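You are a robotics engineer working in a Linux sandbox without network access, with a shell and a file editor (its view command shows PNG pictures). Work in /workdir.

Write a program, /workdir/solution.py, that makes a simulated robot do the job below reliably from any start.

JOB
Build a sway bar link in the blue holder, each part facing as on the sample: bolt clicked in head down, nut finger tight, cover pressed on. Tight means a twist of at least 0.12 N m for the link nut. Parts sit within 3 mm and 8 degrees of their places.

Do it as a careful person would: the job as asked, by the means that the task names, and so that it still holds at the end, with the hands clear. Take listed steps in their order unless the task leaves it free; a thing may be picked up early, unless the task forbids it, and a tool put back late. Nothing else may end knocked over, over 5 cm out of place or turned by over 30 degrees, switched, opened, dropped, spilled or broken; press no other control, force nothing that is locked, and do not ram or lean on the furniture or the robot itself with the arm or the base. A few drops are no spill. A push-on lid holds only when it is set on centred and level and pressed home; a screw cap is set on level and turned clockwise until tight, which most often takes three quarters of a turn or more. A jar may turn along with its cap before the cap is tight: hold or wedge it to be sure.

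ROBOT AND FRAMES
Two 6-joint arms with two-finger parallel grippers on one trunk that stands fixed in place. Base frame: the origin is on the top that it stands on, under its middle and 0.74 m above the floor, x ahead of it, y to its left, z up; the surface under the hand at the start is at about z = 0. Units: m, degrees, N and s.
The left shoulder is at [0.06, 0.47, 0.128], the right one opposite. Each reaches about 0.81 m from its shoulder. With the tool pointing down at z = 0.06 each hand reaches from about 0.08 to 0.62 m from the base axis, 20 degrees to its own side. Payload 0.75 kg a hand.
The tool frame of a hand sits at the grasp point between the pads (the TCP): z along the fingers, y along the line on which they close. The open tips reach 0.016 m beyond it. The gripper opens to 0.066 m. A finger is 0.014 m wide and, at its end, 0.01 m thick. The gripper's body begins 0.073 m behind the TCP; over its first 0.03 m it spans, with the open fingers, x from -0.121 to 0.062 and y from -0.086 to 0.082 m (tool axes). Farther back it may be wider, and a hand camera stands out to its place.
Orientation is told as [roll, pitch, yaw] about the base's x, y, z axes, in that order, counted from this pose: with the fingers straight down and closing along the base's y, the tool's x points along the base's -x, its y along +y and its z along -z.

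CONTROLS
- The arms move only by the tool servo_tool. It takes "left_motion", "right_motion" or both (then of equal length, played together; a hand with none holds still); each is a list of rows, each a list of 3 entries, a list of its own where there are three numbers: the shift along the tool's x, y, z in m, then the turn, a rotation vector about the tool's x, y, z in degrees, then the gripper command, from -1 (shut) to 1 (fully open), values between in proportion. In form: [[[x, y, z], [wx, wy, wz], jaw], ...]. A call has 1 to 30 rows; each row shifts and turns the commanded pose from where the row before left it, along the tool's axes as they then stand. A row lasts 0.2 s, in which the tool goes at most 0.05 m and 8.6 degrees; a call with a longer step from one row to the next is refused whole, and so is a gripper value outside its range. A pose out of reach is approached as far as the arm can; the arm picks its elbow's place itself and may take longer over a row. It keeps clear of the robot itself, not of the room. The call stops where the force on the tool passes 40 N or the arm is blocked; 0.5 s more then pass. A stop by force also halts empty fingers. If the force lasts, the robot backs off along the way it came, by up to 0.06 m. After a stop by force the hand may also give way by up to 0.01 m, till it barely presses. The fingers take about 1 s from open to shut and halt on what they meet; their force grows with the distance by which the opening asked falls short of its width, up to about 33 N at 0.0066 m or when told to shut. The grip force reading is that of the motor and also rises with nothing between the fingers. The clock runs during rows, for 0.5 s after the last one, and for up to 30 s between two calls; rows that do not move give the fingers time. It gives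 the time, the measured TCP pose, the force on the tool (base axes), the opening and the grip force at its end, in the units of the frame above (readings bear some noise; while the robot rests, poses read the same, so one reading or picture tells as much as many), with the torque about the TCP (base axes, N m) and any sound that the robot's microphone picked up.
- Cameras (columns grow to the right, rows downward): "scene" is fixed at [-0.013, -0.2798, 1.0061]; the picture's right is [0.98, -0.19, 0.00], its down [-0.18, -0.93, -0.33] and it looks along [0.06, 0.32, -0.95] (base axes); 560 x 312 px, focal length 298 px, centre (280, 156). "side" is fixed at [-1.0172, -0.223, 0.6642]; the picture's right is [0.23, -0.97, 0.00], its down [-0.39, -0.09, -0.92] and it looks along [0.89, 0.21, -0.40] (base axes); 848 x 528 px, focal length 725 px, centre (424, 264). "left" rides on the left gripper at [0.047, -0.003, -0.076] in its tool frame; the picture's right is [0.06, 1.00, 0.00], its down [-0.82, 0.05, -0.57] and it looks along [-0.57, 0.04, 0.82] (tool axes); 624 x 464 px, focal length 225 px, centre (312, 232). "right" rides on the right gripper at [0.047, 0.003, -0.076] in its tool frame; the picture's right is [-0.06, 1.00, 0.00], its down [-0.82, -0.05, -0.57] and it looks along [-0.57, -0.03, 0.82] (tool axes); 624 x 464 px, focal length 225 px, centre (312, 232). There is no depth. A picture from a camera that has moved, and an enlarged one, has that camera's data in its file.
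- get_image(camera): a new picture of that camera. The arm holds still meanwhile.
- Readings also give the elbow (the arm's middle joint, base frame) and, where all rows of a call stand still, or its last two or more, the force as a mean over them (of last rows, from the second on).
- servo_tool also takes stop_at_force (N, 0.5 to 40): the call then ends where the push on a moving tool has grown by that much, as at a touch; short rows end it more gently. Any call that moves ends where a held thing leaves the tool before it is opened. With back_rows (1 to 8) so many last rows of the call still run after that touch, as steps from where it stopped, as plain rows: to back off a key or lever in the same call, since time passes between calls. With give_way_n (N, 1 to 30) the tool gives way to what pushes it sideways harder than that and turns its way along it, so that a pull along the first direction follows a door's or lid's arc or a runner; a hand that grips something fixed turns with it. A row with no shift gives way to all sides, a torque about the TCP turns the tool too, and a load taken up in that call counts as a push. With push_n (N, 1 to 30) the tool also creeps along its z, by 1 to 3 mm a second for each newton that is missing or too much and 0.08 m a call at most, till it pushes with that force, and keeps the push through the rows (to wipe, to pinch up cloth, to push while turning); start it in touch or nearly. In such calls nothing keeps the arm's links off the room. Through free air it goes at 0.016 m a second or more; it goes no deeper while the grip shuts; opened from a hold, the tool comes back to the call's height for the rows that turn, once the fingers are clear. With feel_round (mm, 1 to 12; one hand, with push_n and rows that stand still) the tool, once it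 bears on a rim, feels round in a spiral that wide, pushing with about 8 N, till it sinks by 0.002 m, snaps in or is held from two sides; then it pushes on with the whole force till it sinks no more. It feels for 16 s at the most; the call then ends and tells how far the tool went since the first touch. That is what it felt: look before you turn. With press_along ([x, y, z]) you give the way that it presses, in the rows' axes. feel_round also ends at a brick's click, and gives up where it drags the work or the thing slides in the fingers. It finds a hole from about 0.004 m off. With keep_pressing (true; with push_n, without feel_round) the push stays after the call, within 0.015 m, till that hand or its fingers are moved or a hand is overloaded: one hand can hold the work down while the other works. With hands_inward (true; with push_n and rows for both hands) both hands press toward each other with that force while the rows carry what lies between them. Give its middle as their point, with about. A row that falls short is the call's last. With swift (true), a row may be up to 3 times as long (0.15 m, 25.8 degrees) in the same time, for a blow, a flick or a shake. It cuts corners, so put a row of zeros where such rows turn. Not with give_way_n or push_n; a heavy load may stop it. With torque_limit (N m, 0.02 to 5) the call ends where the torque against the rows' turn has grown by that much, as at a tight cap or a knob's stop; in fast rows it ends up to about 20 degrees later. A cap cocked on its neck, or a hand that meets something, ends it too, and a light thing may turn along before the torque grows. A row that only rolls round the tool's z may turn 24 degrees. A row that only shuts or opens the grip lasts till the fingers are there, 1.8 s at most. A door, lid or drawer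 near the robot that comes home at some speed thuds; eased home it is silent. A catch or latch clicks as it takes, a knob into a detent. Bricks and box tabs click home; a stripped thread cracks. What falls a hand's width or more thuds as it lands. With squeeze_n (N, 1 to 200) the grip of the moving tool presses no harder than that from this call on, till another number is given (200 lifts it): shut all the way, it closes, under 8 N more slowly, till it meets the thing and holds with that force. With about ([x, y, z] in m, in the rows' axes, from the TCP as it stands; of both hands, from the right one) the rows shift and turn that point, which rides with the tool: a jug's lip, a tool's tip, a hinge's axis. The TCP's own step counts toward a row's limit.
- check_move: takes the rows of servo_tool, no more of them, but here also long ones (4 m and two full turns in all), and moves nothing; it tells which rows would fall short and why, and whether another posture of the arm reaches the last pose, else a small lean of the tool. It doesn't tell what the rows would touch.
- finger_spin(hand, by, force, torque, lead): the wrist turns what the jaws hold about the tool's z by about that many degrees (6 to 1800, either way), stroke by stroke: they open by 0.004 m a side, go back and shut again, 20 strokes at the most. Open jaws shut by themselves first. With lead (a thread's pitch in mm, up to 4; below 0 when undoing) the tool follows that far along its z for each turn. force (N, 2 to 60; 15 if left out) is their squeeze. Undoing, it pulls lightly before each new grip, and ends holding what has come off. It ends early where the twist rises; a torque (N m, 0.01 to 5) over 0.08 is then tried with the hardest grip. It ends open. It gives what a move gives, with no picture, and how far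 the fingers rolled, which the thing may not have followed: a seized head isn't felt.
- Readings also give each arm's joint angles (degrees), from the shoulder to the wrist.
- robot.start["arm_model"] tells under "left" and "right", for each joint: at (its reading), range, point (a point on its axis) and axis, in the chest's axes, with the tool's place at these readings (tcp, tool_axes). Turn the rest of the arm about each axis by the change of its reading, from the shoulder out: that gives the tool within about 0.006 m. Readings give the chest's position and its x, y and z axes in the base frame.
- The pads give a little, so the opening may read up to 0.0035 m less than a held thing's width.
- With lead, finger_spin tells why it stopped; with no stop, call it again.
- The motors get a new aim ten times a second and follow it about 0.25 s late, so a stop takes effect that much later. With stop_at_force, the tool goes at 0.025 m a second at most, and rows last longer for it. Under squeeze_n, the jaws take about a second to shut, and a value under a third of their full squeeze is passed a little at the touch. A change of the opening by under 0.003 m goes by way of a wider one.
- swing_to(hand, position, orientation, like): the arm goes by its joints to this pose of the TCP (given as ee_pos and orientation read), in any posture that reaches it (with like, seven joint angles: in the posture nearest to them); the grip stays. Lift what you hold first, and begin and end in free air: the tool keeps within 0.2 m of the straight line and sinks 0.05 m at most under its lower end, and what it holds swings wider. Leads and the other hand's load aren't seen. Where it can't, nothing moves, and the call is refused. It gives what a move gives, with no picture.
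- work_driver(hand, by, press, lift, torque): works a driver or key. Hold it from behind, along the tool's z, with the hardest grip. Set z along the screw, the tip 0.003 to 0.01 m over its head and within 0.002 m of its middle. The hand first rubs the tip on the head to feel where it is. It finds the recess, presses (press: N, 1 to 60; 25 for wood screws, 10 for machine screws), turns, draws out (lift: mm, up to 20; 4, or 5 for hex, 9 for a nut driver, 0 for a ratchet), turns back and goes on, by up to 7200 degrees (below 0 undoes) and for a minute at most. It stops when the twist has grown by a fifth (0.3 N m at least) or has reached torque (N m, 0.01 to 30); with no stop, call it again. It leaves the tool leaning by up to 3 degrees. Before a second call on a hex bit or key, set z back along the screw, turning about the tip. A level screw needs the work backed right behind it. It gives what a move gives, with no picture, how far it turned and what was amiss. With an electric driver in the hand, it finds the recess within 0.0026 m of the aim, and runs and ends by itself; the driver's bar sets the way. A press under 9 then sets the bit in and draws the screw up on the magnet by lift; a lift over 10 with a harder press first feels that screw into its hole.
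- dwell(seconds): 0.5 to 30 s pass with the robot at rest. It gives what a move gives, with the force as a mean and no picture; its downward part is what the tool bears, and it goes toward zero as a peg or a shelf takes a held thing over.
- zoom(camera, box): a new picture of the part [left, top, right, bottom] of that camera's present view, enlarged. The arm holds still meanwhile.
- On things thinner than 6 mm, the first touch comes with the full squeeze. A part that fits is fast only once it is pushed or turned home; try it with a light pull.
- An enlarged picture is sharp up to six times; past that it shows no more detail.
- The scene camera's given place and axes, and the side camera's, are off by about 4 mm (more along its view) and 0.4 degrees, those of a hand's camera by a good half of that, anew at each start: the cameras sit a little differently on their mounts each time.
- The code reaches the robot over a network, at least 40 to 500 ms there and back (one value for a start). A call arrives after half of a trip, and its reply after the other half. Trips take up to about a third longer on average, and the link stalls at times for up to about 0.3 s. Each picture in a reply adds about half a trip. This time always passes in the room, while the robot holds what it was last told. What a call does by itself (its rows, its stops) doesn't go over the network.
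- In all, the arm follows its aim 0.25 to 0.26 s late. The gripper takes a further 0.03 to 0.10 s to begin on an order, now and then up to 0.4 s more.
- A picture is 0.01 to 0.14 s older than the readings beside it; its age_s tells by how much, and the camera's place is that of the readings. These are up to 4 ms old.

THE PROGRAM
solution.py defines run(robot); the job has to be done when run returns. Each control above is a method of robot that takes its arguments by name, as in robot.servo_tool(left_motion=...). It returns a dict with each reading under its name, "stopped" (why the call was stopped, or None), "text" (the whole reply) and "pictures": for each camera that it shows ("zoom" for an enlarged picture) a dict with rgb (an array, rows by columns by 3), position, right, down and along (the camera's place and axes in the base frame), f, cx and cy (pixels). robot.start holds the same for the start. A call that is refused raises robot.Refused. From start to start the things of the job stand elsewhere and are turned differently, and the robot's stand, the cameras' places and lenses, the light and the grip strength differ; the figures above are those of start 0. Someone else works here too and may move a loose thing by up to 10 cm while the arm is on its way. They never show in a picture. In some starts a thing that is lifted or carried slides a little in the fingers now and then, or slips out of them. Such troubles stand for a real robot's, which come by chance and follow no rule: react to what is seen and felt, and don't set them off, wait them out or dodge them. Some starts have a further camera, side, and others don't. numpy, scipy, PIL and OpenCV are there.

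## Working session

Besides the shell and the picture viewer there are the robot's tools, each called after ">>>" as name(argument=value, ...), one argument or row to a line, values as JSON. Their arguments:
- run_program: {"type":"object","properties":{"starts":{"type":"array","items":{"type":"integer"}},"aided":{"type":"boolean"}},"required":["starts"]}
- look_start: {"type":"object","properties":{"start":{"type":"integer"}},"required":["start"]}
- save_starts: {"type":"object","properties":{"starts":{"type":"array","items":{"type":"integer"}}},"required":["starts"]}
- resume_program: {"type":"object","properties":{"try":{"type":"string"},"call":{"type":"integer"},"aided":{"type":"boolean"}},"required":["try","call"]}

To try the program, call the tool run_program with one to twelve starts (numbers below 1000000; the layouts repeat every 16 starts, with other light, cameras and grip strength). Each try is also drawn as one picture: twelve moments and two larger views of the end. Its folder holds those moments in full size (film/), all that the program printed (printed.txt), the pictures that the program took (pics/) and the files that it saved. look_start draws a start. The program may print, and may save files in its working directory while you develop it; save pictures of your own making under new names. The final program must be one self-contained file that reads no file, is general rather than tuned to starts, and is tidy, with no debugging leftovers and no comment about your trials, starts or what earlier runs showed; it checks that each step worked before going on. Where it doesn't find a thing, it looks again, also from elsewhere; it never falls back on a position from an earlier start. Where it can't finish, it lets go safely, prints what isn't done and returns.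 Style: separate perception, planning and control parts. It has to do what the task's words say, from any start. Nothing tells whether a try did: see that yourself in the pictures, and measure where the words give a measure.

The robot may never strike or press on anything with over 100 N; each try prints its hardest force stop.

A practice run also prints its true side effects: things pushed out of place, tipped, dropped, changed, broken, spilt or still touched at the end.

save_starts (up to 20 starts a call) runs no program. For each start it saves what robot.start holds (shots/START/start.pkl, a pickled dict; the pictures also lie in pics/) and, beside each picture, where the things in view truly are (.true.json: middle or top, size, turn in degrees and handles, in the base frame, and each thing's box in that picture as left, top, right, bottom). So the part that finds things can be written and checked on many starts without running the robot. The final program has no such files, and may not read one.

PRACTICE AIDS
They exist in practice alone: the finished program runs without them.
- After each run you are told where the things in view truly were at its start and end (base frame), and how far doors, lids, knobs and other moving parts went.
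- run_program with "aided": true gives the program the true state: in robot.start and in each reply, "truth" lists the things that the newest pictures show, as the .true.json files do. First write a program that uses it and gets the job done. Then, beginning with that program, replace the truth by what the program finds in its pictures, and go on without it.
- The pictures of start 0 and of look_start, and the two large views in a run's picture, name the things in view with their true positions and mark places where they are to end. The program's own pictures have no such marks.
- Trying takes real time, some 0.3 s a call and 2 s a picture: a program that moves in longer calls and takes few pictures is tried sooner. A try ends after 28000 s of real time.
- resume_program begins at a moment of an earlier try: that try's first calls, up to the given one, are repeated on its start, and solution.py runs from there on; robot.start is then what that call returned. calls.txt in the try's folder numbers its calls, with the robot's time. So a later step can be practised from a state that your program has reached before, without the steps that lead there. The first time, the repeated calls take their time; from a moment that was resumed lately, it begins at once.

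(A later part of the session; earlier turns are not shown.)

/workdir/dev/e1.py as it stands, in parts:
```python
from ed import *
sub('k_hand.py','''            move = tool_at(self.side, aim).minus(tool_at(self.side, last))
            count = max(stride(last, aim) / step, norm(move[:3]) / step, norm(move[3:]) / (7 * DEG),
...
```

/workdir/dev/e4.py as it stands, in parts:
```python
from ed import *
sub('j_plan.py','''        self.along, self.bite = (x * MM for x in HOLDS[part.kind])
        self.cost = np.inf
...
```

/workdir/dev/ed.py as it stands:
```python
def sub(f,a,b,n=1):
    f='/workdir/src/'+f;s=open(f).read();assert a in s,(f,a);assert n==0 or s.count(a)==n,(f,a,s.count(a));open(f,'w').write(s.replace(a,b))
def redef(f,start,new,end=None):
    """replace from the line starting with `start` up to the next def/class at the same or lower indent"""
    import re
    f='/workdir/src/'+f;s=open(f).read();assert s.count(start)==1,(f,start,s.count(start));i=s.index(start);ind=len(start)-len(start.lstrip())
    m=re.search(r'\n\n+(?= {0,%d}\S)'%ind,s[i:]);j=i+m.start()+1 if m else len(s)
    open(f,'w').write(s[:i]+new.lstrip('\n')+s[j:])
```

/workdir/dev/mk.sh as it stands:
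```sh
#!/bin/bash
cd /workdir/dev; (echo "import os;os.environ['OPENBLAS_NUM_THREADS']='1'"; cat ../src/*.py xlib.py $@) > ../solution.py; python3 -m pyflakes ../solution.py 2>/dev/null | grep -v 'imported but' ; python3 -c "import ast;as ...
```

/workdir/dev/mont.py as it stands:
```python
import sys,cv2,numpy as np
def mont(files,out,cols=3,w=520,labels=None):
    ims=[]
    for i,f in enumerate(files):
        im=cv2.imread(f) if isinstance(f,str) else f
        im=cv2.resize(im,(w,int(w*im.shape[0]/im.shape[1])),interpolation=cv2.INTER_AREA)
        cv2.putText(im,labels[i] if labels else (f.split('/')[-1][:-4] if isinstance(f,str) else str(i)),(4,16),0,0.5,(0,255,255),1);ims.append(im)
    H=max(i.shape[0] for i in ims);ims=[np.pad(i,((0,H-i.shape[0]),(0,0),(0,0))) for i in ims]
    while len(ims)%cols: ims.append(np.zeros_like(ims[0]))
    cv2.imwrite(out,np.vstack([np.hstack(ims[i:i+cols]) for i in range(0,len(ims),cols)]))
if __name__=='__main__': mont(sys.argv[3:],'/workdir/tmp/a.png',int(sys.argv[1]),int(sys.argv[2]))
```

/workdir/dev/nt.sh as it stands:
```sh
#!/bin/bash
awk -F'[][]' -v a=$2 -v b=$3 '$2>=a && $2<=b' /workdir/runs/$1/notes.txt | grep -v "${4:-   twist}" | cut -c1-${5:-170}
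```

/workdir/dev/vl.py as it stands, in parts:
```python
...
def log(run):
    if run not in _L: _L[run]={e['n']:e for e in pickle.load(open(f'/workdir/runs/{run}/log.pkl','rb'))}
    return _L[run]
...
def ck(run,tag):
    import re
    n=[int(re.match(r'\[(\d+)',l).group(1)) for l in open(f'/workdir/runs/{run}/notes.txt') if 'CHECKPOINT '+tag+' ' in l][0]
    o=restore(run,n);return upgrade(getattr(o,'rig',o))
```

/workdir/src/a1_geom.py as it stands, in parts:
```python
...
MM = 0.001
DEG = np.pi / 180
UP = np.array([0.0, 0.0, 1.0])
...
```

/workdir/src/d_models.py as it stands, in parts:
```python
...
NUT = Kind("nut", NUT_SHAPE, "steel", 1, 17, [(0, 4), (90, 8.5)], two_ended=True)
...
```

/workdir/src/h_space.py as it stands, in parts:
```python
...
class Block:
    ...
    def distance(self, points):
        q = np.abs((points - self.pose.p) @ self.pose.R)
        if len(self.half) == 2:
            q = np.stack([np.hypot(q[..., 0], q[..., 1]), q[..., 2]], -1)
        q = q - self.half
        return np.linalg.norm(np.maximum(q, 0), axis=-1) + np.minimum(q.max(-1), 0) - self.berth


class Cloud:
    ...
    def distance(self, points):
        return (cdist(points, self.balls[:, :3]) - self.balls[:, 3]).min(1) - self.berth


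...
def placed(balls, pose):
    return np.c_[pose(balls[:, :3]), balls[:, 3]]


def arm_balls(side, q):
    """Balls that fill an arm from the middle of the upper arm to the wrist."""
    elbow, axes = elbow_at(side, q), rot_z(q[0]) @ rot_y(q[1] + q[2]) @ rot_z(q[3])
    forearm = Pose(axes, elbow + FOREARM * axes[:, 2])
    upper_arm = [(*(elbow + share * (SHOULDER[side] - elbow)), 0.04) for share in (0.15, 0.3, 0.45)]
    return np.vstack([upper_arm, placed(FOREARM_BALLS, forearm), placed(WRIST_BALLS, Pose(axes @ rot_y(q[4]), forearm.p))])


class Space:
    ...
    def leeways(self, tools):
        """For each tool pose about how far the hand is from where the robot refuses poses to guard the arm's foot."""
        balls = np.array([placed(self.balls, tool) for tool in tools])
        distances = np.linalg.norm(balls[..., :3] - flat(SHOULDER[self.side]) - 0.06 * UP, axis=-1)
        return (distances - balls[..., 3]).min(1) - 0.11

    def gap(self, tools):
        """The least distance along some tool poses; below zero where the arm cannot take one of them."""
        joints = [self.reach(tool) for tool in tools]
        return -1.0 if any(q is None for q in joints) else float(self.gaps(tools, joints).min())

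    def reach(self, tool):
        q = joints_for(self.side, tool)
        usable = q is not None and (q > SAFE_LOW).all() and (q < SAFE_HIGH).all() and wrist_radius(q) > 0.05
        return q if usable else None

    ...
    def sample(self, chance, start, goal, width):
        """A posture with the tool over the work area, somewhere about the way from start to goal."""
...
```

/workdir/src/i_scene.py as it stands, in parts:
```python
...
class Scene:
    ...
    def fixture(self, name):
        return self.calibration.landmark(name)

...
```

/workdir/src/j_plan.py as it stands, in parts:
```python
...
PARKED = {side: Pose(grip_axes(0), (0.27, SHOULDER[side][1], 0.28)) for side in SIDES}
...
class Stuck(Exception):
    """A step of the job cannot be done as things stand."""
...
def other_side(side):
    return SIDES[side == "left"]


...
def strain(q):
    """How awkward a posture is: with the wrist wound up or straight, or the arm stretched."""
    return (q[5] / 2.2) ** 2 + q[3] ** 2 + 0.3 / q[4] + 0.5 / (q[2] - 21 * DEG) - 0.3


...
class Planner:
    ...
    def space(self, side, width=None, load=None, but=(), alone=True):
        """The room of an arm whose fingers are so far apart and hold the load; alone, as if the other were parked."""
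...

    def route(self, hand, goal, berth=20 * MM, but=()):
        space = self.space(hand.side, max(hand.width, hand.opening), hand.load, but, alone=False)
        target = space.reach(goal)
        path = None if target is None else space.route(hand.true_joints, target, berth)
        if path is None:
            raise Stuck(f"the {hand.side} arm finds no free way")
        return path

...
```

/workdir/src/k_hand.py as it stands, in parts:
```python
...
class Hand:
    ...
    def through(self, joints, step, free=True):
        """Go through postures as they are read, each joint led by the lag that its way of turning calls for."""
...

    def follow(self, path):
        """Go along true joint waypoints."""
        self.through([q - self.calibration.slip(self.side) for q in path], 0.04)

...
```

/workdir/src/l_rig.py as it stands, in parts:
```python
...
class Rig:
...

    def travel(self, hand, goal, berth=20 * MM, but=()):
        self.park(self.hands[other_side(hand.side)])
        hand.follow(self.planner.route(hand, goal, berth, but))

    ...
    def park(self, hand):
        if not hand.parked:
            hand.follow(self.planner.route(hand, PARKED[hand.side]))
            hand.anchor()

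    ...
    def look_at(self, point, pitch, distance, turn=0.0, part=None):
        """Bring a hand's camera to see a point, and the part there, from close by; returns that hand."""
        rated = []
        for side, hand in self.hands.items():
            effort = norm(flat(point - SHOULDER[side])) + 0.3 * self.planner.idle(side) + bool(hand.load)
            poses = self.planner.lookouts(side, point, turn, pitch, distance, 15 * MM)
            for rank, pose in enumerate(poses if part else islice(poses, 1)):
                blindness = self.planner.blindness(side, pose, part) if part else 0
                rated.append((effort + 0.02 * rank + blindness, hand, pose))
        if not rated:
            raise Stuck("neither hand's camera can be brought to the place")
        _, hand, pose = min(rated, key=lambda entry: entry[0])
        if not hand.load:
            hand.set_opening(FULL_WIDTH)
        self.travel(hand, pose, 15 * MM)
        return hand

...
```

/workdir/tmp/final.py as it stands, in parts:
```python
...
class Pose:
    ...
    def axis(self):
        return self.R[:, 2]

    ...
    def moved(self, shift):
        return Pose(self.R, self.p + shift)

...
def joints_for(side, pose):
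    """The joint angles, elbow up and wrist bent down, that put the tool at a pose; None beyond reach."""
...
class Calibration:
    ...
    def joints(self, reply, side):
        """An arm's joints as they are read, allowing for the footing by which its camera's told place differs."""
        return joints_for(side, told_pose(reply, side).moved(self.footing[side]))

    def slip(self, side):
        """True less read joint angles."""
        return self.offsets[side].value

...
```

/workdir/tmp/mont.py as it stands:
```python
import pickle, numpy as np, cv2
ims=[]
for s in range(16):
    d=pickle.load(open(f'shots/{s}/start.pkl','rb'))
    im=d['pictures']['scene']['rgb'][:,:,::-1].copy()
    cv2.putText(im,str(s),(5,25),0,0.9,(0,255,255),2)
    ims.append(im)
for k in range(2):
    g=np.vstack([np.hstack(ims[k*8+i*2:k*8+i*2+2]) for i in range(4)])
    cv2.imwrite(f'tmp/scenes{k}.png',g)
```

```bash
cd /workdir; cat src/i_scene.py
```

```text
# ======================================================================
# Perception: what is known of the things on the table
# ======================================================================

FLOORS = {"table", *FIXTURES}


class Part:
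    def __init__(self, kind, pose, doubt, peg=None):
        self.kind, self.pose, self.doubt, self.peg = kind, pose, doubt, peg
        self.examined, self.unseen = peg is not None, False

    @property
    def balls(self):
        return part_balls(self.kind, self.pose)

    def blocks(self):
        if self.kind is BOLT:
            return [Block(self.pose, (5 * MM, BOLT.half), self.doubt, "bolt"),
                    Block(self.pose * Pose(None, (0, 0, 3.2 * MM - BOLT.half)), (9.3 * MM, 3.2 * MM), self.doubt, "head")]
        return [Block(self.pose, (self.kind.radius, self.kind.half), self.doubt, self.kind.name)]


class Scene:
    """The fixtures, the parts that wait, the parts that are mounted, and whatever else is in the way."""

    def __init__(self, calibration):
        self.calibration = calibration
        self.fixtures, self.emptied = set(), set()
        self.sample, self.clutter = None, []
        self.table = np.zeros(PLAN.shape[:2], bool)
        self.parts, self.stack, self.mirages = [], [], []

    def fixture(self, name):
        return self.calibration.landmark(name)

    def stocked(self, name):
        """The shape of a fixture with the rings that are still on its pegs."""
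        rings = [Placed(kind.shape, place) for k, (kind, place) in enumerate(PEGGED[name])
                 if kind is not BOLT and (name, k) not in self.emptied]
        return Shape(FIXTURES[name].solids + rings, FIXTURES[name].pockets)

    def waiting(self, kind):
        return [part for part in self.parts if part.kind is kind]

    def surplus(self, kind):
        """How many more parts of a kind are believed in than there are."""
        return len(self.waiting(kind)) + sum(part.kind is kind and not part.unseen for part in self.stack) - kind.count

    def lacks(self, kind):
        return self.surplus(kind) < 0

    def is_doubtful(self, part):
        return not part.examined and self.surplus(part.kind) > 0

    def floor(self, point):
        """The height of the table or plate under a point."""
        for name in self.fixtures:
            if (np.abs(self.fixture(name).inv(point)[:2]) < FIXTURES[name].high[:2]).all():
                return 8 * MM if name == "holder" else 9 * MM
        return 0.0

    def on_table(self, point, margin=0.0):
        cell = np.round((point[:2] - PLAN[0, 0]) / CELL).astype(int)
        low, high = cell - int(margin / CELL), cell + int(margin / CELL) + 1
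        return (low >= 0).all() and (high <= self.table.shape).all() and self.table[low[0]:high[0], low[1]:high[1]].all()

    def fixed_blocks(self):
        blocks = ROBOT_BLOCKS + OUTSKIRTS + [Block(pose, half, 2 * MM, "clutter") for pose, half in self.clutter]
        if self.sample is not None:
            blocks += [Block(self.sample, (0.039, 0.039, 0.02), 3 * MM, "sample"),
                       column(self.sample.p, 0.018, 0, 0.19, 6 * MM, "sample")]
        for name in self.fixtures:
            pose, half = self.fixture(name), FIXTURES[name].high[:2]
            blocks.append(Block(pose, np.r_[half, self.floor(pose.p)], 0, name))
            blocks += [column(pose(np.array([x, y, 0]) * MM), r * MM, 0, top * MM, 0, "peg") for x, y, r, top in STUDS[name]]
        return blocks

    def blocks(self, but=()):
        return [TABLE] + self.fixed_blocks() + [b for part in self.parts + self.stack if part not in but for b in part.blocks()]

    def screens(self, part):
        """The tall blocks near a part that may hide it."""
        return [block for block in self.blocks([part]) if block.name not in (*FLOORS, "peg")
                and norm(flat(block.pose.p - part.pose.p)) < 0.15]

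    def hiders(self, point, but=()):
        return [hidden_by(part.kind.shape, part.pose) for part in self.stack + self.parts
                if part not in but and norm(flat(part.pose.p - point)) < 0.12]

    def failed_looks(self, part):
        """The ways from which such a part was not found at this place."""
        return [eye - place for kind, place, eye in self.mirages if kind is part.kind and norm(place - part.pose.p) < 0.015]

    def masks(self, view):
        """The view's colours, with the robot's own fixed parts blanked out."""
        view.blind |= silhouette(view, POLE, Pose())
        for shoulder in SHOULDER.values():
            view.blind |= silhouette(view, ARM_FOOT, Pose(None, flat(shoulder)))
        return colour_masks(view)

    def note_fixtures(self, view):
        masks = self.masks(view)
        fits = find_boards(view, masks) if not self.fixtures >= {"bolt board", "nut board"} else {}
        if "holder" not in self.fixtures:
            fits["holder"] = find_holder(view, masks)
        for name, fit in fits.items():
            if fit and fit.score > 0.33 and name not in self.fixtures:
                self.calibration.place_landmark(name, fit.pose)
                if self.calibration.learn(view, fit, name):
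                    self.fixtures.add(name)

    def follow_boards(self, view):
        """Find the boards again if they have been moved."""
        masks = self.masks(view)
        for name in self.fixtures - {"holder"}:
            shape, pose = self.stocked(name), self.fixture(name)
            score = fit_edges(view, shape, pose, spread(1.5 * MM, 0.3 * DEG), (2.5, 1.5, 1.2)).score
            if score < 0.4:
                slabs = [slab * Pose(rot_z(turn)) for slab in find_slabs(view, masks) for turn in (0, np.pi)]
                fits = [fit_flat(view, shape, slab) for slab in slabs if norm(slab.p - pose.p) < 0.13]
                fit = best_of(fits) if fits else Fit(view, pose)
                note('board', name, score, fit.score, fit.pose.p - pose.p)
                if fit.score > max(0.45, score + 0.15):
                    self.calibration.place_landmark(name, fit.pose)
                    self.calibration.learn(view, fit, name)

    def note_surroundings(self, view):
        masks = self.masks(view)
        seen = cv2.findNonZero((self.table | find_table(view, masks)).astype(np.uint8))
        if seen is not None:
            self.table = cv2.fillConvexPoly(np.zeros(self.table.shape, np.uint8), cv2.convexHull(seen), 1) > 0
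        sample = find_sample(view, masks, [self.fixture(name) for name in self.fixtures - {"holder"}])
        if sample is not None and (self.sample is None or view.source == "scene"):
            self.sample = sample
        for pose, half in find_clutter(view, masks, self.table):
            known = [box for box in self.clutter if norm(box[0].p - pose.p) < 0.03]
            if self.floor(pose.p) == 0 and all(norm(half) > 0.9 * norm(box[1]) for box in known):
                self.clutter = [box for box in self.clutter if not any(box is k for k in known)] + [(pose, half)]

    def expect_pegged_parts(self):
        """Put the parts that are still on their pegs where their boards are now believed to be."""
        self.parts = [part for part in self.parts if part.peg is None]
        for name in self.fixtures:
            for k, (kind, place) in enumerate(PEGGED[name]):
                if (name, k) not in self.emptied:
                    self.parts.append(Part(kind, self.fixture(name) * place, 1.5 * MM, (name, k)))

    def note_layout(self, view):
        self.note_fixtures(view)
        self.note_surroundings(view)
        self.expect_pegged_parts()

    def unknown(self):
        """The names of the things that have not been found."""
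        return ([name for name in FIXTURES if name not in self.fixtures] + ["sample"] * (self.sample is None)
                + [kind.name for kind in KINDS if self.lacks(kind)])

    def forget(self, part):
        self.parts.remove(part)
        self.emptied.add(part.peg)

    def note_parts(self, view, kinds=KINDS):
        """Bring the list of waiting parts up to date with a view."""
        masks = self.masks(view)
        background = masks["table"] | masks["wood"] | masks["blue"]
        taken = np.zeros_like(view.blind) if self.sample is None else silhouette(view, SAMPLE_BULK, self.sample)
        if "holder" in self.fixtures:
            taken |= silhouette(view, HOLDER_STUDS, self.fixture("holder"))
        for part in self.stack:
            taken |= silhouette(view, part.kind.shape, part.pose)
        taken = cv2.dilate(taken.astype(np.uint8), disc(3)) > 0
        for kind in kinds:
            plain = kind in (BUSHING, COVER, SPACER)
            for part in self.waiting(kind) if plain else []:
                outline = silhouette(view, kind.shape, part.pose)
                if outline.any() and view.shows(part.pose.p, 8) and background[outline].mean() > 0.8:
                    self.forget(part)
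            if plain or self.lacks(kind):
                self.note_kind(view, masks[kind.colour] & ~taken, kind)

    def likely_poses(self, view, kind, pixel, way):
        pegs = [self.fixture(name) * place for name in self.fixtures for own, place in PEGGED[name] if own is kind]
        pegs = [pose for pose in pegs if norm(view.at_height(pixel, pose.p[2]) - pose.p) < 5 * MM]
        return pegs + resting_poses(view, kind, pixel, self.floor, way)

    def study(self, view, part):
        """Fit a part in a close view, whichever way it lies."""
        kind, expected = part.kind, view.pixels(part.pose.p)
        hiders = self.hiders(part.pose.p, [part])
        found = blobs(view, colour_masks(view)[kind.colour], kind)
        pixel, way = min(found, key=lambda blob: norm(blob[0] - expected), default=(expected, None))
        poses = self.likely_poses(view, kind, pixel, way) + slide_to_edges(view, kind.shape, part.pose, 8 * MM, hiders)
        return best_fit(view, kind, poses, hiders, height=6 * MM)

    def guesses(self, view, mask, kind):
        """Rough poses for each spot of a view that may be a part, with a test of how well a fitted pose matches it."""
        def match(pose):
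            return colour_match(view, mask, kind.shape, pose)
        for pixel, way in blobs(view, mask, kind):
            poses = self.likely_poses(view, kind, pixel, way)
            if max(map(match, poses[:2])) > 0.25:
                yield poses, match
        for pixel, contrast in dark_bores(view) if kind is SPACER else []:
            top = view.at_height(pixel, 2 * kind.half + self.floor(view.at_height(pixel, 2 * kind.half + 4 * MM)))
            yield [Pose(None, top - kind.half * UP)], lambda pose, contrast=contrast: 0.4 + contrast

    def explains(self, view, kind, point):
        """Whether a known part lies on the line of sight to a point."""
        return any(norm(np.cross(part.pose.p - point, unit(point - view.pose.p))) < (5 if part.kind is kind else 10) * MM
                   for part in self.parts if part.kind is kind or not self.is_doubtful(part))

    def note_kind(self, view, mask, kind):
        solid, found = [block for block in self.fixed_blocks() if block.name not in FIXTURES], []
        for poses, match in self.guesses(view, mask, kind):
            if self.on_table(poses[0].p) and not self.explains(view, kind, poses[0].p):
                fit = best_fit(view, kind, poses, height=2 * MM)
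                note('   seen', kind.name, fit.pose.p * 1000, fit.pose.axis, round(fit.score, 2), round(match(fit.pose), 2))
                free = min(block.distance(fit.pose(np.outer([-0.7, 0, 0.7], kind.half * UP))).min() for block in solid) > 0
                if free and fit.score > 0.25 and match(fit.pose) > 0.4 and fit.score + match(fit.pose) > 0.85:
                    doubted = 0.4 * len(self.failed_looks(Part(kind, fit.pose, 0.0)))
                    found.append((fit.score + match(fit.pose) - doubted, fit.pose))
        for _, pose in sorted(found, key=lambda x: -x[0])[:kind.count]:
            near = [part for part in self.parts if norm(part.pose.p - pose.p) < 0.8 * kind.width]
            if not any(part.kind is kind and norm(part.pose.p - pose.p) < 4 * MM for part in near):
                for part in near:
                    if part.kind is kind or self.lacks(kind) and self.is_doubtful(part):
                        self.forget(part)
                if kind is not SPACER or self.lacks(kind):
                    self.parts.append(Part(kind, pose, 3 * MM))
```

```bash
cd /workdir/dev; grep -n "finds no free way" ../runs/057_start1012/notes.txt | head -12; grep -n "finds no free way" ../runs/057_start160/notes.txt | head; grep CHECKPOINT ../runs/057_start1012/notes.txt | tail -5; sed -n 70,120p vl.py; cat xlib.py | head -90
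```

```text
503:[773] TROUBLE the right arm finds no free way
504:[774] TROUBLE the right arm finds no free way
505:[775] TROUBLE the right arm finds no free way
506:[776] TROUBLE the right arm finds no free way
507:[777] TROUBLE the right arm finds no free way
508:[778] TROUBLE the right arm finds no free way
255:[387] TROUBLE the right arm finds no free way
256:[388] TROUBLE the right arm finds no free way
[445] CHECKPOINT step 8 t=794
[547] CHECKPOINT held bushing t=987
[564] CHECKPOINT step 9 t=1020
[638] CHECKPOINT held washer t=1168
[666] CHECKPOINT step 10 t=1236
    return o
def mosaic(run):
    c=pickle.load(open(f'/workdir/runs/{run}/mosaic.pkl','rb'));c['rgb']=cv2.imread(f'/workdir/runs/{run}/mosaic.png')[:,:,::-1];v=View(c,'scene');v.blind=v.rgb.max(2)==0;return v
def note(*a): print(*a)
_src=open('/workdir/dev/xlib.py').read()
exec(_src[_src.index('def _named'):_src.index('def checkpoint')]);LOG=None
def restore(run,n): return _U(open('/workdir/runs/%s/ck_%04d.pkl'%(run,n),'rb')).load()
def first_ck(run): return restore(run,int(sorted(glob.glob(f'/workdir/runs/{run}/ck_*'))[0][-8:-4]))
def remosaic(run,rig,n0=None,points=None,detail=0.75*MM):
    L=log(run)
    if n0 is None: n0=min(n for n,e in L.items() if e['fn']=='get_image')
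    it=iter(range(n0,9999));cam=L[n0]['args']['camera']
    def link(control,**k):
        n=next(it);key,c=list(L[n]['r']['cams'].items())[0];c=dict(c);c['rgb']=cv2.imread(f'/workdir/runs/{run}/im_{n:04d}.png')[:,:,::-1];return {'pictures':{key:c}}
    rig.eyes.link=link
    if cam in SIDES: rig.hands[cam].width=0.066
    keep=rig.calibration.mounts['scene'].value.copy()
    if cam=='scene' and n0<15: rig.calibration.mounts['scene'].value[:]=0
    v=rig.eyes.mosaic(cam,WORK_AREA if points is None else points,detail);rig.calibration.mounts['scene'].value[:]=keep
    return rig.calibration.adopt(v)
def mos(s):
    c=pickle.load(open(f'/workdir/tmp/mos/{s}.pkl','rb'));R,p=c['told']
    v=View(dict(rgb=c['rgb'],f=c['f'],cx=c['c'][0],cy=c['c'][1],position=p,right=R[:,0],down=R[:,1],along=R[:,2]),'scene');v.blind=c['blind'].copy();return v
def allmos(): return sorted(int(x[:-4]) for x in os.listdir('/workdir/tmp/mos'))
def fresh_scene(): return Scene(Calibration(start(0)))
def upgrade(rig):
    S=rig.scene
    if S.sample is not None and not isinstance(S.sample,Pose): S.sample=Pose(None,S.sample)
    return rig
def ck(run,tag):
    import re
    n=[int(re.match(r'\[(\d+)',l).group(1)) for l in open(f'/workdir/runs/{run}/notes.txt') if 'CHECKPOINT '+tag+' ' in l][0]
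    o=restore(run,n);return upgrade(getattr(o,'rig',o))


import time,pickle,os,sys,traceback,io
np.set_printoptions(precision=2,suppress=True,linewidth=200)
class Log:
    def __init__(s,robot): s.r=robot;s.L=[];s.start=robot.start;s.Refused=robot.Refused;s.n=0;s.tag=None;s.truth=robot.start.get('truth');s.clock=0
    def __getattr__(s,n):
        def f(**k):
            t=time.time();s.n+=1
            try: r=getattr(s.r,n)(**k)
            except s.Refused as e: note('REFUSED',n,e);raise
            e={kk:v for kk,v in r.items() if kk!='pictures'}
            e['cams']={c:{kk:v for kk,v in p.items() if kk!='rgb'} for c,p in r.get('pictures',{}).items()}
            for c,p in r.get('pictures',{}).items(): cv2.imwrite('im_%04d.png'%s.n,p['rgb'][:,:,::-1])
            if r.get('truth'): s.truth=r['truth']
            s.clock=r.get('clock',s.clock)
            s.L.append(dict(n=s.n,fn=n,args=k,r=e,wall=time.time()-t,t0=t,tag=s.tag))
            return r
        return f
    def save(s): pickle.dump(s.L,open('log.pkl','wb'))
LOG=None
def note(*a):
    with open('notes.txt','a') as f: print('[%d]'%(LOG.n if LOG else 0),*a,file=f)
def _named(): return {k:v for k,v in globals().items() if isinstance(v,(Kind,Shape,type)) and (not isinstance(v,type) or v.__module__==__name__)}
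class _P(pickle.Pickler):
    def persistent_id(s,o):
        if o is LOG: return 'LOG'
        if isinstance(o,(Kind,Shape,type)):
            for k,v in _named().items():
                if v is o: return k
class _U(pickle.Unpickler):
    def persistent_load(s,k): return globals()[k]
def checkpoint(obj,tag=''):
    def slim(v): v.blurred={}
    for v in getattr(obj,'rig',obj).eyes.lenses.values(): slim(v)
    with open('ck_%04d.pkl'%LOG.n,'wb') as f: _P(f).dump(obj)
    note('CHECKPOINT',tag,'t=%.0f'%LOG.clock);LOG.save()
def restore(run,n):
    if LOG: LOG.n=n
    return _U(open('/workdir/runs/%s/ck_%04d.pkl'%(run,n),'rb')).load()
def run(robot):
    global LOG
    LOG=L=Log(robot);pickle.dump(robot.start,open('start.pkl','wb'))
    try: main(L)
    except Exception: note(traceback.format_exc());print(traceback.format_exc()[-500:])
    finally: L.save()
def tr(name,near=None):
    return [(t['centre'],t.get('tilt'),t.get('foot_top_z'),t['yaw']) for t in LOG.truth or [] if name in t['name'] and (near is None or norm(flat(np.array(t['centre'])-near))<0.03)]
def refoot(rig,foot):
    c=rig.calibration;c.footing={'left':np.zeros(3),'right':np.r_[foot,0]*MM}
    c.told_mount['right'].p[:2]=(0.047,0.0029)
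    for s in c.sightings:
        if s.source=='right': s.q=joints_for('right',s.told*c.told_mount['right'].inv)
    c.solve();c.solve();h=rig.hands['right']
    h.q=joints_for('right',tool_at('right',h.q).moved(c.footing['right']));h.aim=joints_for('right',tool_at('right',h.aim).moved(c.footing['right']))
    for p,st in zip(rig.scene.stack,STEPS): p.pose=st.seat(rig.scene.fixture('holder'))
    rig.scene.expect_pegged_parts()
def quiet():
    global note
    old=note
    def note(*a):
        if a[0] not in ('   nudge',): old(*a)
def brief(r): return ' | '.join(l for l in r['text'].splitlines() if not re.match(r'(left|right)_|chest|clock|(left|right) joints',l))[:700]
```

```bash
cd /workdir/dev; ./nt.sh 057_start1012 755 780 '   seen'; cat > t15.py <<'E'
from vl import *
run='057_start1012';rig=ck(run,'step 10');L=log(run);S=rig.scene;H=S.fixture('holder').p;h=rig.hands['right'];print(H*1000,S.sample.p*1000)
S.parts=[p for p in S.parts if p.kind is not NUT]
for n in range(768,779):
    if L[n]['fn']!='servo_tool': continue
    h.q=rig.calibration.joints(L[n]['r'],'right');h.width=L[n]['r']['right_width'];t=h.pose
    sp=rig.planner.space('right');B=np.vstack([placed(sp.balls,t),arm_balls('right',h.true_joints)])
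    near=sorted((round(float((b.distance(B[:,:3])-B[:,3]).min()*1000)),b.name) for b in sp.blocks)[:3]
    print(n,(t.p*1000).round(),t.axis.round(2),'q',(h.q/DEG).round(),near,sp.leeways([t]))
goal=sp.reach(PARKED['right'])
for b in (20,15,10,5):
    t0=time.time();p=sp.route(h.true_joints,goal,b*MM);print(b,p and len(p),time.time()-t0)
print([round(sp.gap([t.moved(z*UP)])*1000) for z in np.arange(0,0.14,0.01)])
print([round(sp.gap([t.moved(-z*t.axis)])*1000) for z in np.arange(0,0.14,0.01)])
E
python3 t15.py
```

```text
[757] search ['nut'] 0.2 0.3
[762] search ['nut'] 0.22 0.08
[772] examined nut [174.58  13.88   4.73] [-0.39  0.43  0.81] -> [171.82  14.08  10.51] [ 0.99 -0.06 -0.09] [(0.26, 94), (0.26, 95), (0.24, 27), (0.24, 31), (0.25, 29)]
[772] TROUBLE a nut is not where it was seen
[773] TROUBLE the right arm finds no free way
[774] TROUBLE the right arm finds no free way
[775] TROUBLE the right arm finds no free way
[776] TROUBLE the right arm finds no free way
[777] TROUBLE the right arm finds no free way
[778] TROUBLE the right arm finds no free way
[131.     1.19   0.  ] [-89.2  90.4   0. ]
768 [ 269. -470.  281.] [ 0.01 -0.   -1.  ] q [  0. -27. 106.  -1. 101.   4.] [(85, 'turret'), (98, 'outskirts'), (124, 'outskirts')] [0.18]
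770 [173.  42.  76.] [ 0.04 -0.31 -0.95] q [ 80.  58.  28.  -7. 112.  59.] [(18, 'washer'), (19, 'washer'), (20, 'bushing')] [0.38]
771 [171.  40.  74.] [ 0.05 -0.34 -0.94] q [ 80.  59.  26.  -8. 115.  54.] [(16, 'washer'), (18, 'bushing'), (18, 'bushing')] [0.38]
773 [171.  41.  73.] [ 0.05 -0.33 -0.94] q [ 80.  59.  26.  -8. 115.  54.] [(17, 'washer'), (18, 'bushing'), (18, 'bushing')] [0.38]
774 [171.  40.  74.] [ 0.05 -0.33 -0.94] q [ 80.  59.  26.  -8. 114.  54.] [(16, 'washer'), (18, 'bushing'), (18, 'bushing')] [0.38]
775 [171.  40.  75.] [ 0.05 -0.33 -0.94] q [ 80.  59.  26.  -8. 114.  54.] [(16, 'washer'), (17, 'bushing'), (18, 'bushing')] [0.38]
776 [171.  41.  75.] [ 0.05 -0.33 -0.94] q [ 80.  59.  26.  -8. 115.  54.] [(16, 'washer'), (18, 'bushing'), (18, 'bushing')] [0.38]
777 [171.  41.  76.] [ 0.05 -0.33 -0.94] q [ 80.  59.  27.  -8. 114.  54.] [(15, 'washer'), (17, 'bushing'), (18, 'bushing')] [0.38]
778 [171.  41.  78.] [ 0.05 -0.33 -0.94] q [ 80.  59.  26.  -8. 115.  54.] [(15, 'washer'), (18, 'bushing'), (19, 'bushing')] [0.38]
20 None 5.860079288482666
15 None 5.252351522445679
10 5 1.5576305389404297
5 3 0.3325212001800537
[15, -1000, -1000, -1000, -1000, -1000, -1000, -1000, -1000, -1000, -1000, -1000, -1000, -1000, -1000]
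[15, -1000, -1000, -1000, -1000, -1000, -1000, -1000, -1000, -1000, -1000, -1000, -1000, -1000, -1000]
```

```bash
cd /workdir/dev; cat ed.py; cat t13.py; sed -n 1,75p ../src/g_detect.py; ls ../tmp/mos | wc -l; nproc
```

```text
def sub(f,a,b,n=1):
    f='/workdir/src/'+f;s=open(f).read();assert a in s,(f,a);assert n==0 or s.count(a)==n,(f,a,s.count(a));open(f,'w').write(s.replace(a,b))
def redef(f,start,new,end=None):
    """replace from the line starting with `start` up to the next def/class at the same or lower indent"""
    import re
    f='/workdir/src/'+f;s=open(f).read();assert s.count(start)==1,(f,start,s.count(start));i=s.index(start);ind=len(start)-len(start.lstrip())
    m=re.search(r'\n\n+(?= {0,%d}\S)'%ind,s[i:]);j=i+m.start()+1 if m else len(s)
    open(f,'w').write(s[:i]+new.lstrip('\n')+s[j:])
from vl import *
run='057_start161';rig=ck(run,'step 11');S=rig.scene;L=log(run)
n0=min(n for n,e in L.items() if n>787 and e['fn']=='get_image')
v=remosaic(run,rig,n0);m=S.masks(v);p=np.array([0.23,0.051,0.009]);u=v.pixels(p).astype(int);print(u,S.on_table(p))
c=v.rgb[u[1]-60:u[1]+60,u[0]-60:u[0]+60];k=m[COVER.colour][u[1]-60:u[1]+60,u[0]-60:u[0]+60]
print(v.rgb[u[1]-3:u[1]+3,u[0]-8:u[0]-2].mean((0,1)),[(b[0].round(),v.at_height(b[0],0.009)) for b in blobs(v,m['yellow'],COVER)])
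a=np.hstack([c[:,:,::-1],np.dstack([k*255]*3).astype(np.uint8)]);a=cv2.resize(a,None,fx=3,fy=3)
b=cv2.resize(v.rgb[:,:,::-1],(720,int(720*v.rgb.shape[0]/v.rgb.shape[1])))
cv2.imwrite('/workdir/tmp/a.png',np.vstack([a,b]))


# ======================================================================
# Perception: finding things in a view
# ======================================================================

TABLE_COLOUR = np.array([0.28, 0.47, 0.53], np.float32)
CELL = 2 * MM
PLAN = np.stack(np.meshgrid(np.arange(-0.25, 0.45, CELL), np.arange(-0.45, 0.45, CELL), indexing="ij"), -1)


def disc(radius):
    return cv2.getStructuringElement(cv2.MORPH_ELLIPSE, (2 * int(max(radius, 1)) + 1,) * 2)


def silhouette(view, shape, pose):
    mask = np.zeros(view.blind.shape, np.uint8)
    for solid in shape.solids:
        points = pose(solid.edges(pose.inv(view.pose.p), 10 * MM)[0])
        points = points[view.pose.inv(points)[:, 2] > 0.03]
        if len(points) > 2:
            cv2.fillConvexPoly(mask, cv2.convexHull(np.clip(view.pixels(points), -2e4, 2e4).astype(np.int32)), 1)
    return mask > 0


def colour_masks(view):
    """Which pixels have the colours of the table and of the things on it, once the table's is made the usual one."""
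    smooth = cv2.GaussianBlur(view.rgb.astype(np.float32), (0, 0), 0.7)
    red, green, blue = cv2.split(smooth)
    teal = (green > 1.15 * red + 3) & (blue > 1.1 * red + 3) & (blue < 1.33 * green) & ~view.blind
    table = np.median(smooth[teal], axis=0) if teal.sum() > 500 else 255 * TABLE_COLOUR
    hue, strength, value = cv2.split(cv2.cvtColor(smooth * (TABLE_COLOUR / table), cv2.COLOR_RGB2HSV))
    masks = {"table": (np.abs(hue - 193) < 11) & (strength > 0.3) & (value > 0.2),
             "blue": (hue > 205) & (hue < 238) & (strength > 0.26) & (value > 0.3),
             "wood": (hue > 26) & (hue < 46) & (strength > 0.27) & (strength < 0.6),
             "red": ((hue < 15) | (hue > 340)) & (strength > np.where(value > 0.6, 0.33, 0.45)) & (value > 0.12),
             "yellow": (hue < 80) & (value > 0.45) & (strength > np.select([hue > 54, hue > 47, hue > 42], [0.22, 0.4, 0.6], 1)),
             "gold": (hue < 85) & ((hue > 45) & (strength > 0.33) | (hue > 35) & (strength > 0.56)),
             "black": (value < 0.35) & ((strength < 0.33) | (value < 0.2)),
             "steel": (strength < 0.22) & (value > 0.3),
             "pale": (strength < 0.3) & (value > 0.6)}
    return {name: mask & ~view.blind for name, mask in masks.items()}


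def colour_match(view, mask, shape, pose):
    """How well a mask fills a shape's outline and leaves the border around it empty, 1 at best."""
    inside = silhouette(view, shape, pose)
    border = (cv2.dilate(inside.astype(np.uint8), disc(4 * MM / view.pixel_size(pose.p))) > 0) & ~inside & ~view.blind
    inside &= ~view.blind
    return float(mask[inside].mean() - 0.7 * mask[border].mean()) if inside.any() and border.any() else 0.0


def from_above(view, layer, z, plan=PLAN):
    """A layer of the picture as it falls on the plan of the table, for things at a height."""
    uv = (view.pixels(np.dstack([plan, np.full(plan.shape[:2], z)])) - 0.5).astype(np.float32)
    return cv2.remap(layer.astype(np.float32), uv[..., 0], uv[..., 1], cv2.INTER_LINEAR)


def best_slabs(own, table, shape, count):
    """Poses at which a rectangular plate best covers its own colour with the table around it."""
    half = shape.high[:2] / CELL
    span = np.arange(-int(norm(half)) - 8, int(norm(half)) + 9)
    cells = np.stack(np.meshgrid(span, span, indexing="ij"), -1)
    best, best_yaw = np.full(own.shape, -9.0), np.zeros(own.shape)
    for yaw in np.arange(0, 180, 5) * DEG:
        beyond = (np.abs(cells @ rot_z(yaw)[:2, :2]) - half).max(-1)
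        inside, ring = beyond < 0, (beyond > 1) & (beyond < 7)
        kernel = (inside / inside.sum() - 0.7 * ring / ring.sum()).astype(np.float32)
        score = cv2.filter2D(own - table, -1, kernel, borderType=cv2.BORDER_CONSTANT)
        best_yaw[score > best], best = yaw, np.maximum(best, score)
    found = []
    for _ in range(count):
        cell = np.unravel_index(best.argmax(), best.shape)
        if best[cell] > 0.75:
            found.append(Pose(rot_z(best_yaw[cell]), np.r_[PLAN[cell], 0]))
26
2
```

```bash
cd /workdir/dev; cat > e5.py <<'E'
from ed import *
redef('j_plan.py','    def route(self, hand, goal','''
    def route(self, hand, goal, berth):
        """Joint waypoints to a goal, and the share of the berth that there was room for on the way."""
        space = self.space(hand.side, max(hand.width, hand.opening), hand.load, alone=False)
        for share in (1, 0.5, 0.25) if space.gap([goal]) > -2 * MM else ():
            path = space.route(hand.true_joints, space.reach(goal), share * berth)
            if path:
                return path, share
        raise Stuck(f"the {hand.side} arm finds no free way")
''')
sub('l_rig.py','''    def travel(self, hand, goal, berth=20 * MM, but=()):
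        self.park(self.hands[other_side(hand.side)])
        hand.follow(self.planner.route(hand, goal, berth, but))''','''    def travel(self, hand, goal, berth=20 * MM):
        self.park(self.hands[other_side(hand.side)])
        hand.follow(*self.planner.route(hand, goal, berth))''')
sub('l_rig.py','hand.follow(self.planner.route(hand, PARKED[hand.side]))','hand.follow(*self.planner.route(hand, PARKED[hand.side], 20 * MM))')
sub('k_hand.py','''    def follow(self, path):
        """Go along true joint waypoints."""
        self.through([q - self.calibration.slip(self.side) for q in path], 0.04)''','''    def follow(self, path, pace=1.0):
        """Go along true joint waypoints."""
        self.through([q - self.calibration.slip(self.side) for q in path], 0.04 * pace)''')
sub('l_rig.py','rated.append((effort + 0.02 * rank + blindness, hand, pose))','rated.append((effort + 0.02 * rank + 0.04 * strain(joints_for(side, pose)) + blindness, hand, pose))')
E
python3 e5.py; grep -n "travel(\|\.route(" ../src/*.py; python3 t13.py
```

```text
../src/j_plan.py:206:            path = space.route(hand.true_joints, space.reach(goal), share * berth)
../src/l_rig.py:28:    def travel(self, hand, goal, berth=20 * MM):
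../src/l_rig.py:30:        hand.follow(*self.planner.route(hand, goal, berth))
../src/l_rig.py:34:        self.travel(hand, hand.raised(goal, 14 * MM), 15 * MM)
../src/l_rig.py:40:            hand.follow(*self.planner.route(hand, PARKED[hand.side], 20 * MM))
../src/l_rig.py:69:        self.travel(hand, pose, 15 * MM)
../src/l_rig.py:100:                self.travel(hand, pose)
../src/m_skills.py:55:        self.rig.travel(hand, grasp.backed(grasp.hover))
../src/m_skills.py:138:        self.rig.travel(hand, tool.moved(0.035 * UP), 12 * MM)
[602 656] True
[231.72 225.22 129.92] [(array([600., 655.]), array([0.23, 0.05, 0.01])), (array([619., 510.]), array([ 0.13, -0.01,  0.01])), (array([601., 471.]), array([ 0.12, -0.05,  0.01])), (array([895., 301.]), array([-0.15,  0.06,  0.01]))]
```

View /workdir/tmp/a.png

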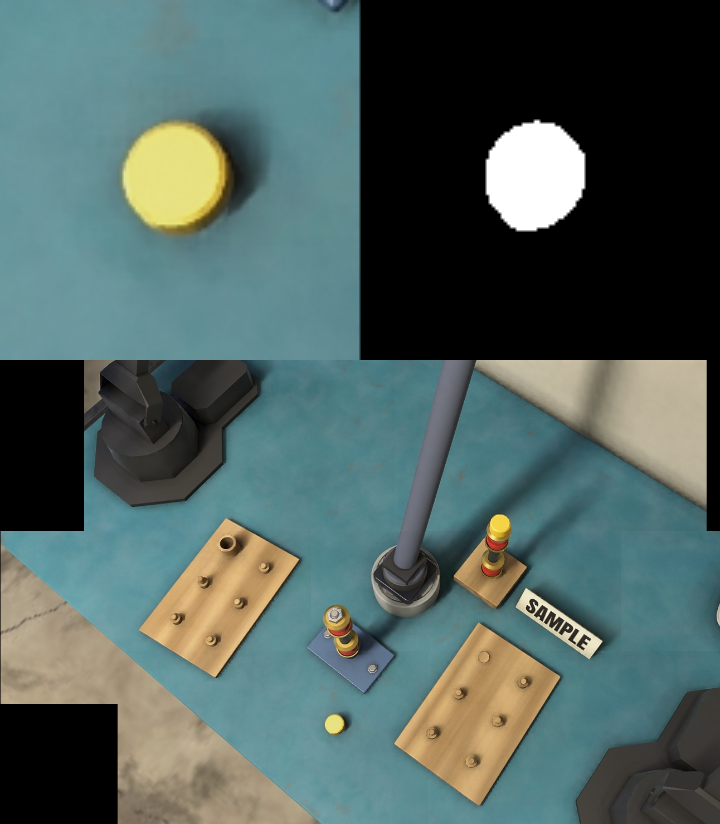

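```bash
cd /workdir/dev; ./mk.sh y5.py; cat y5.py
```

```text
quiet()
```

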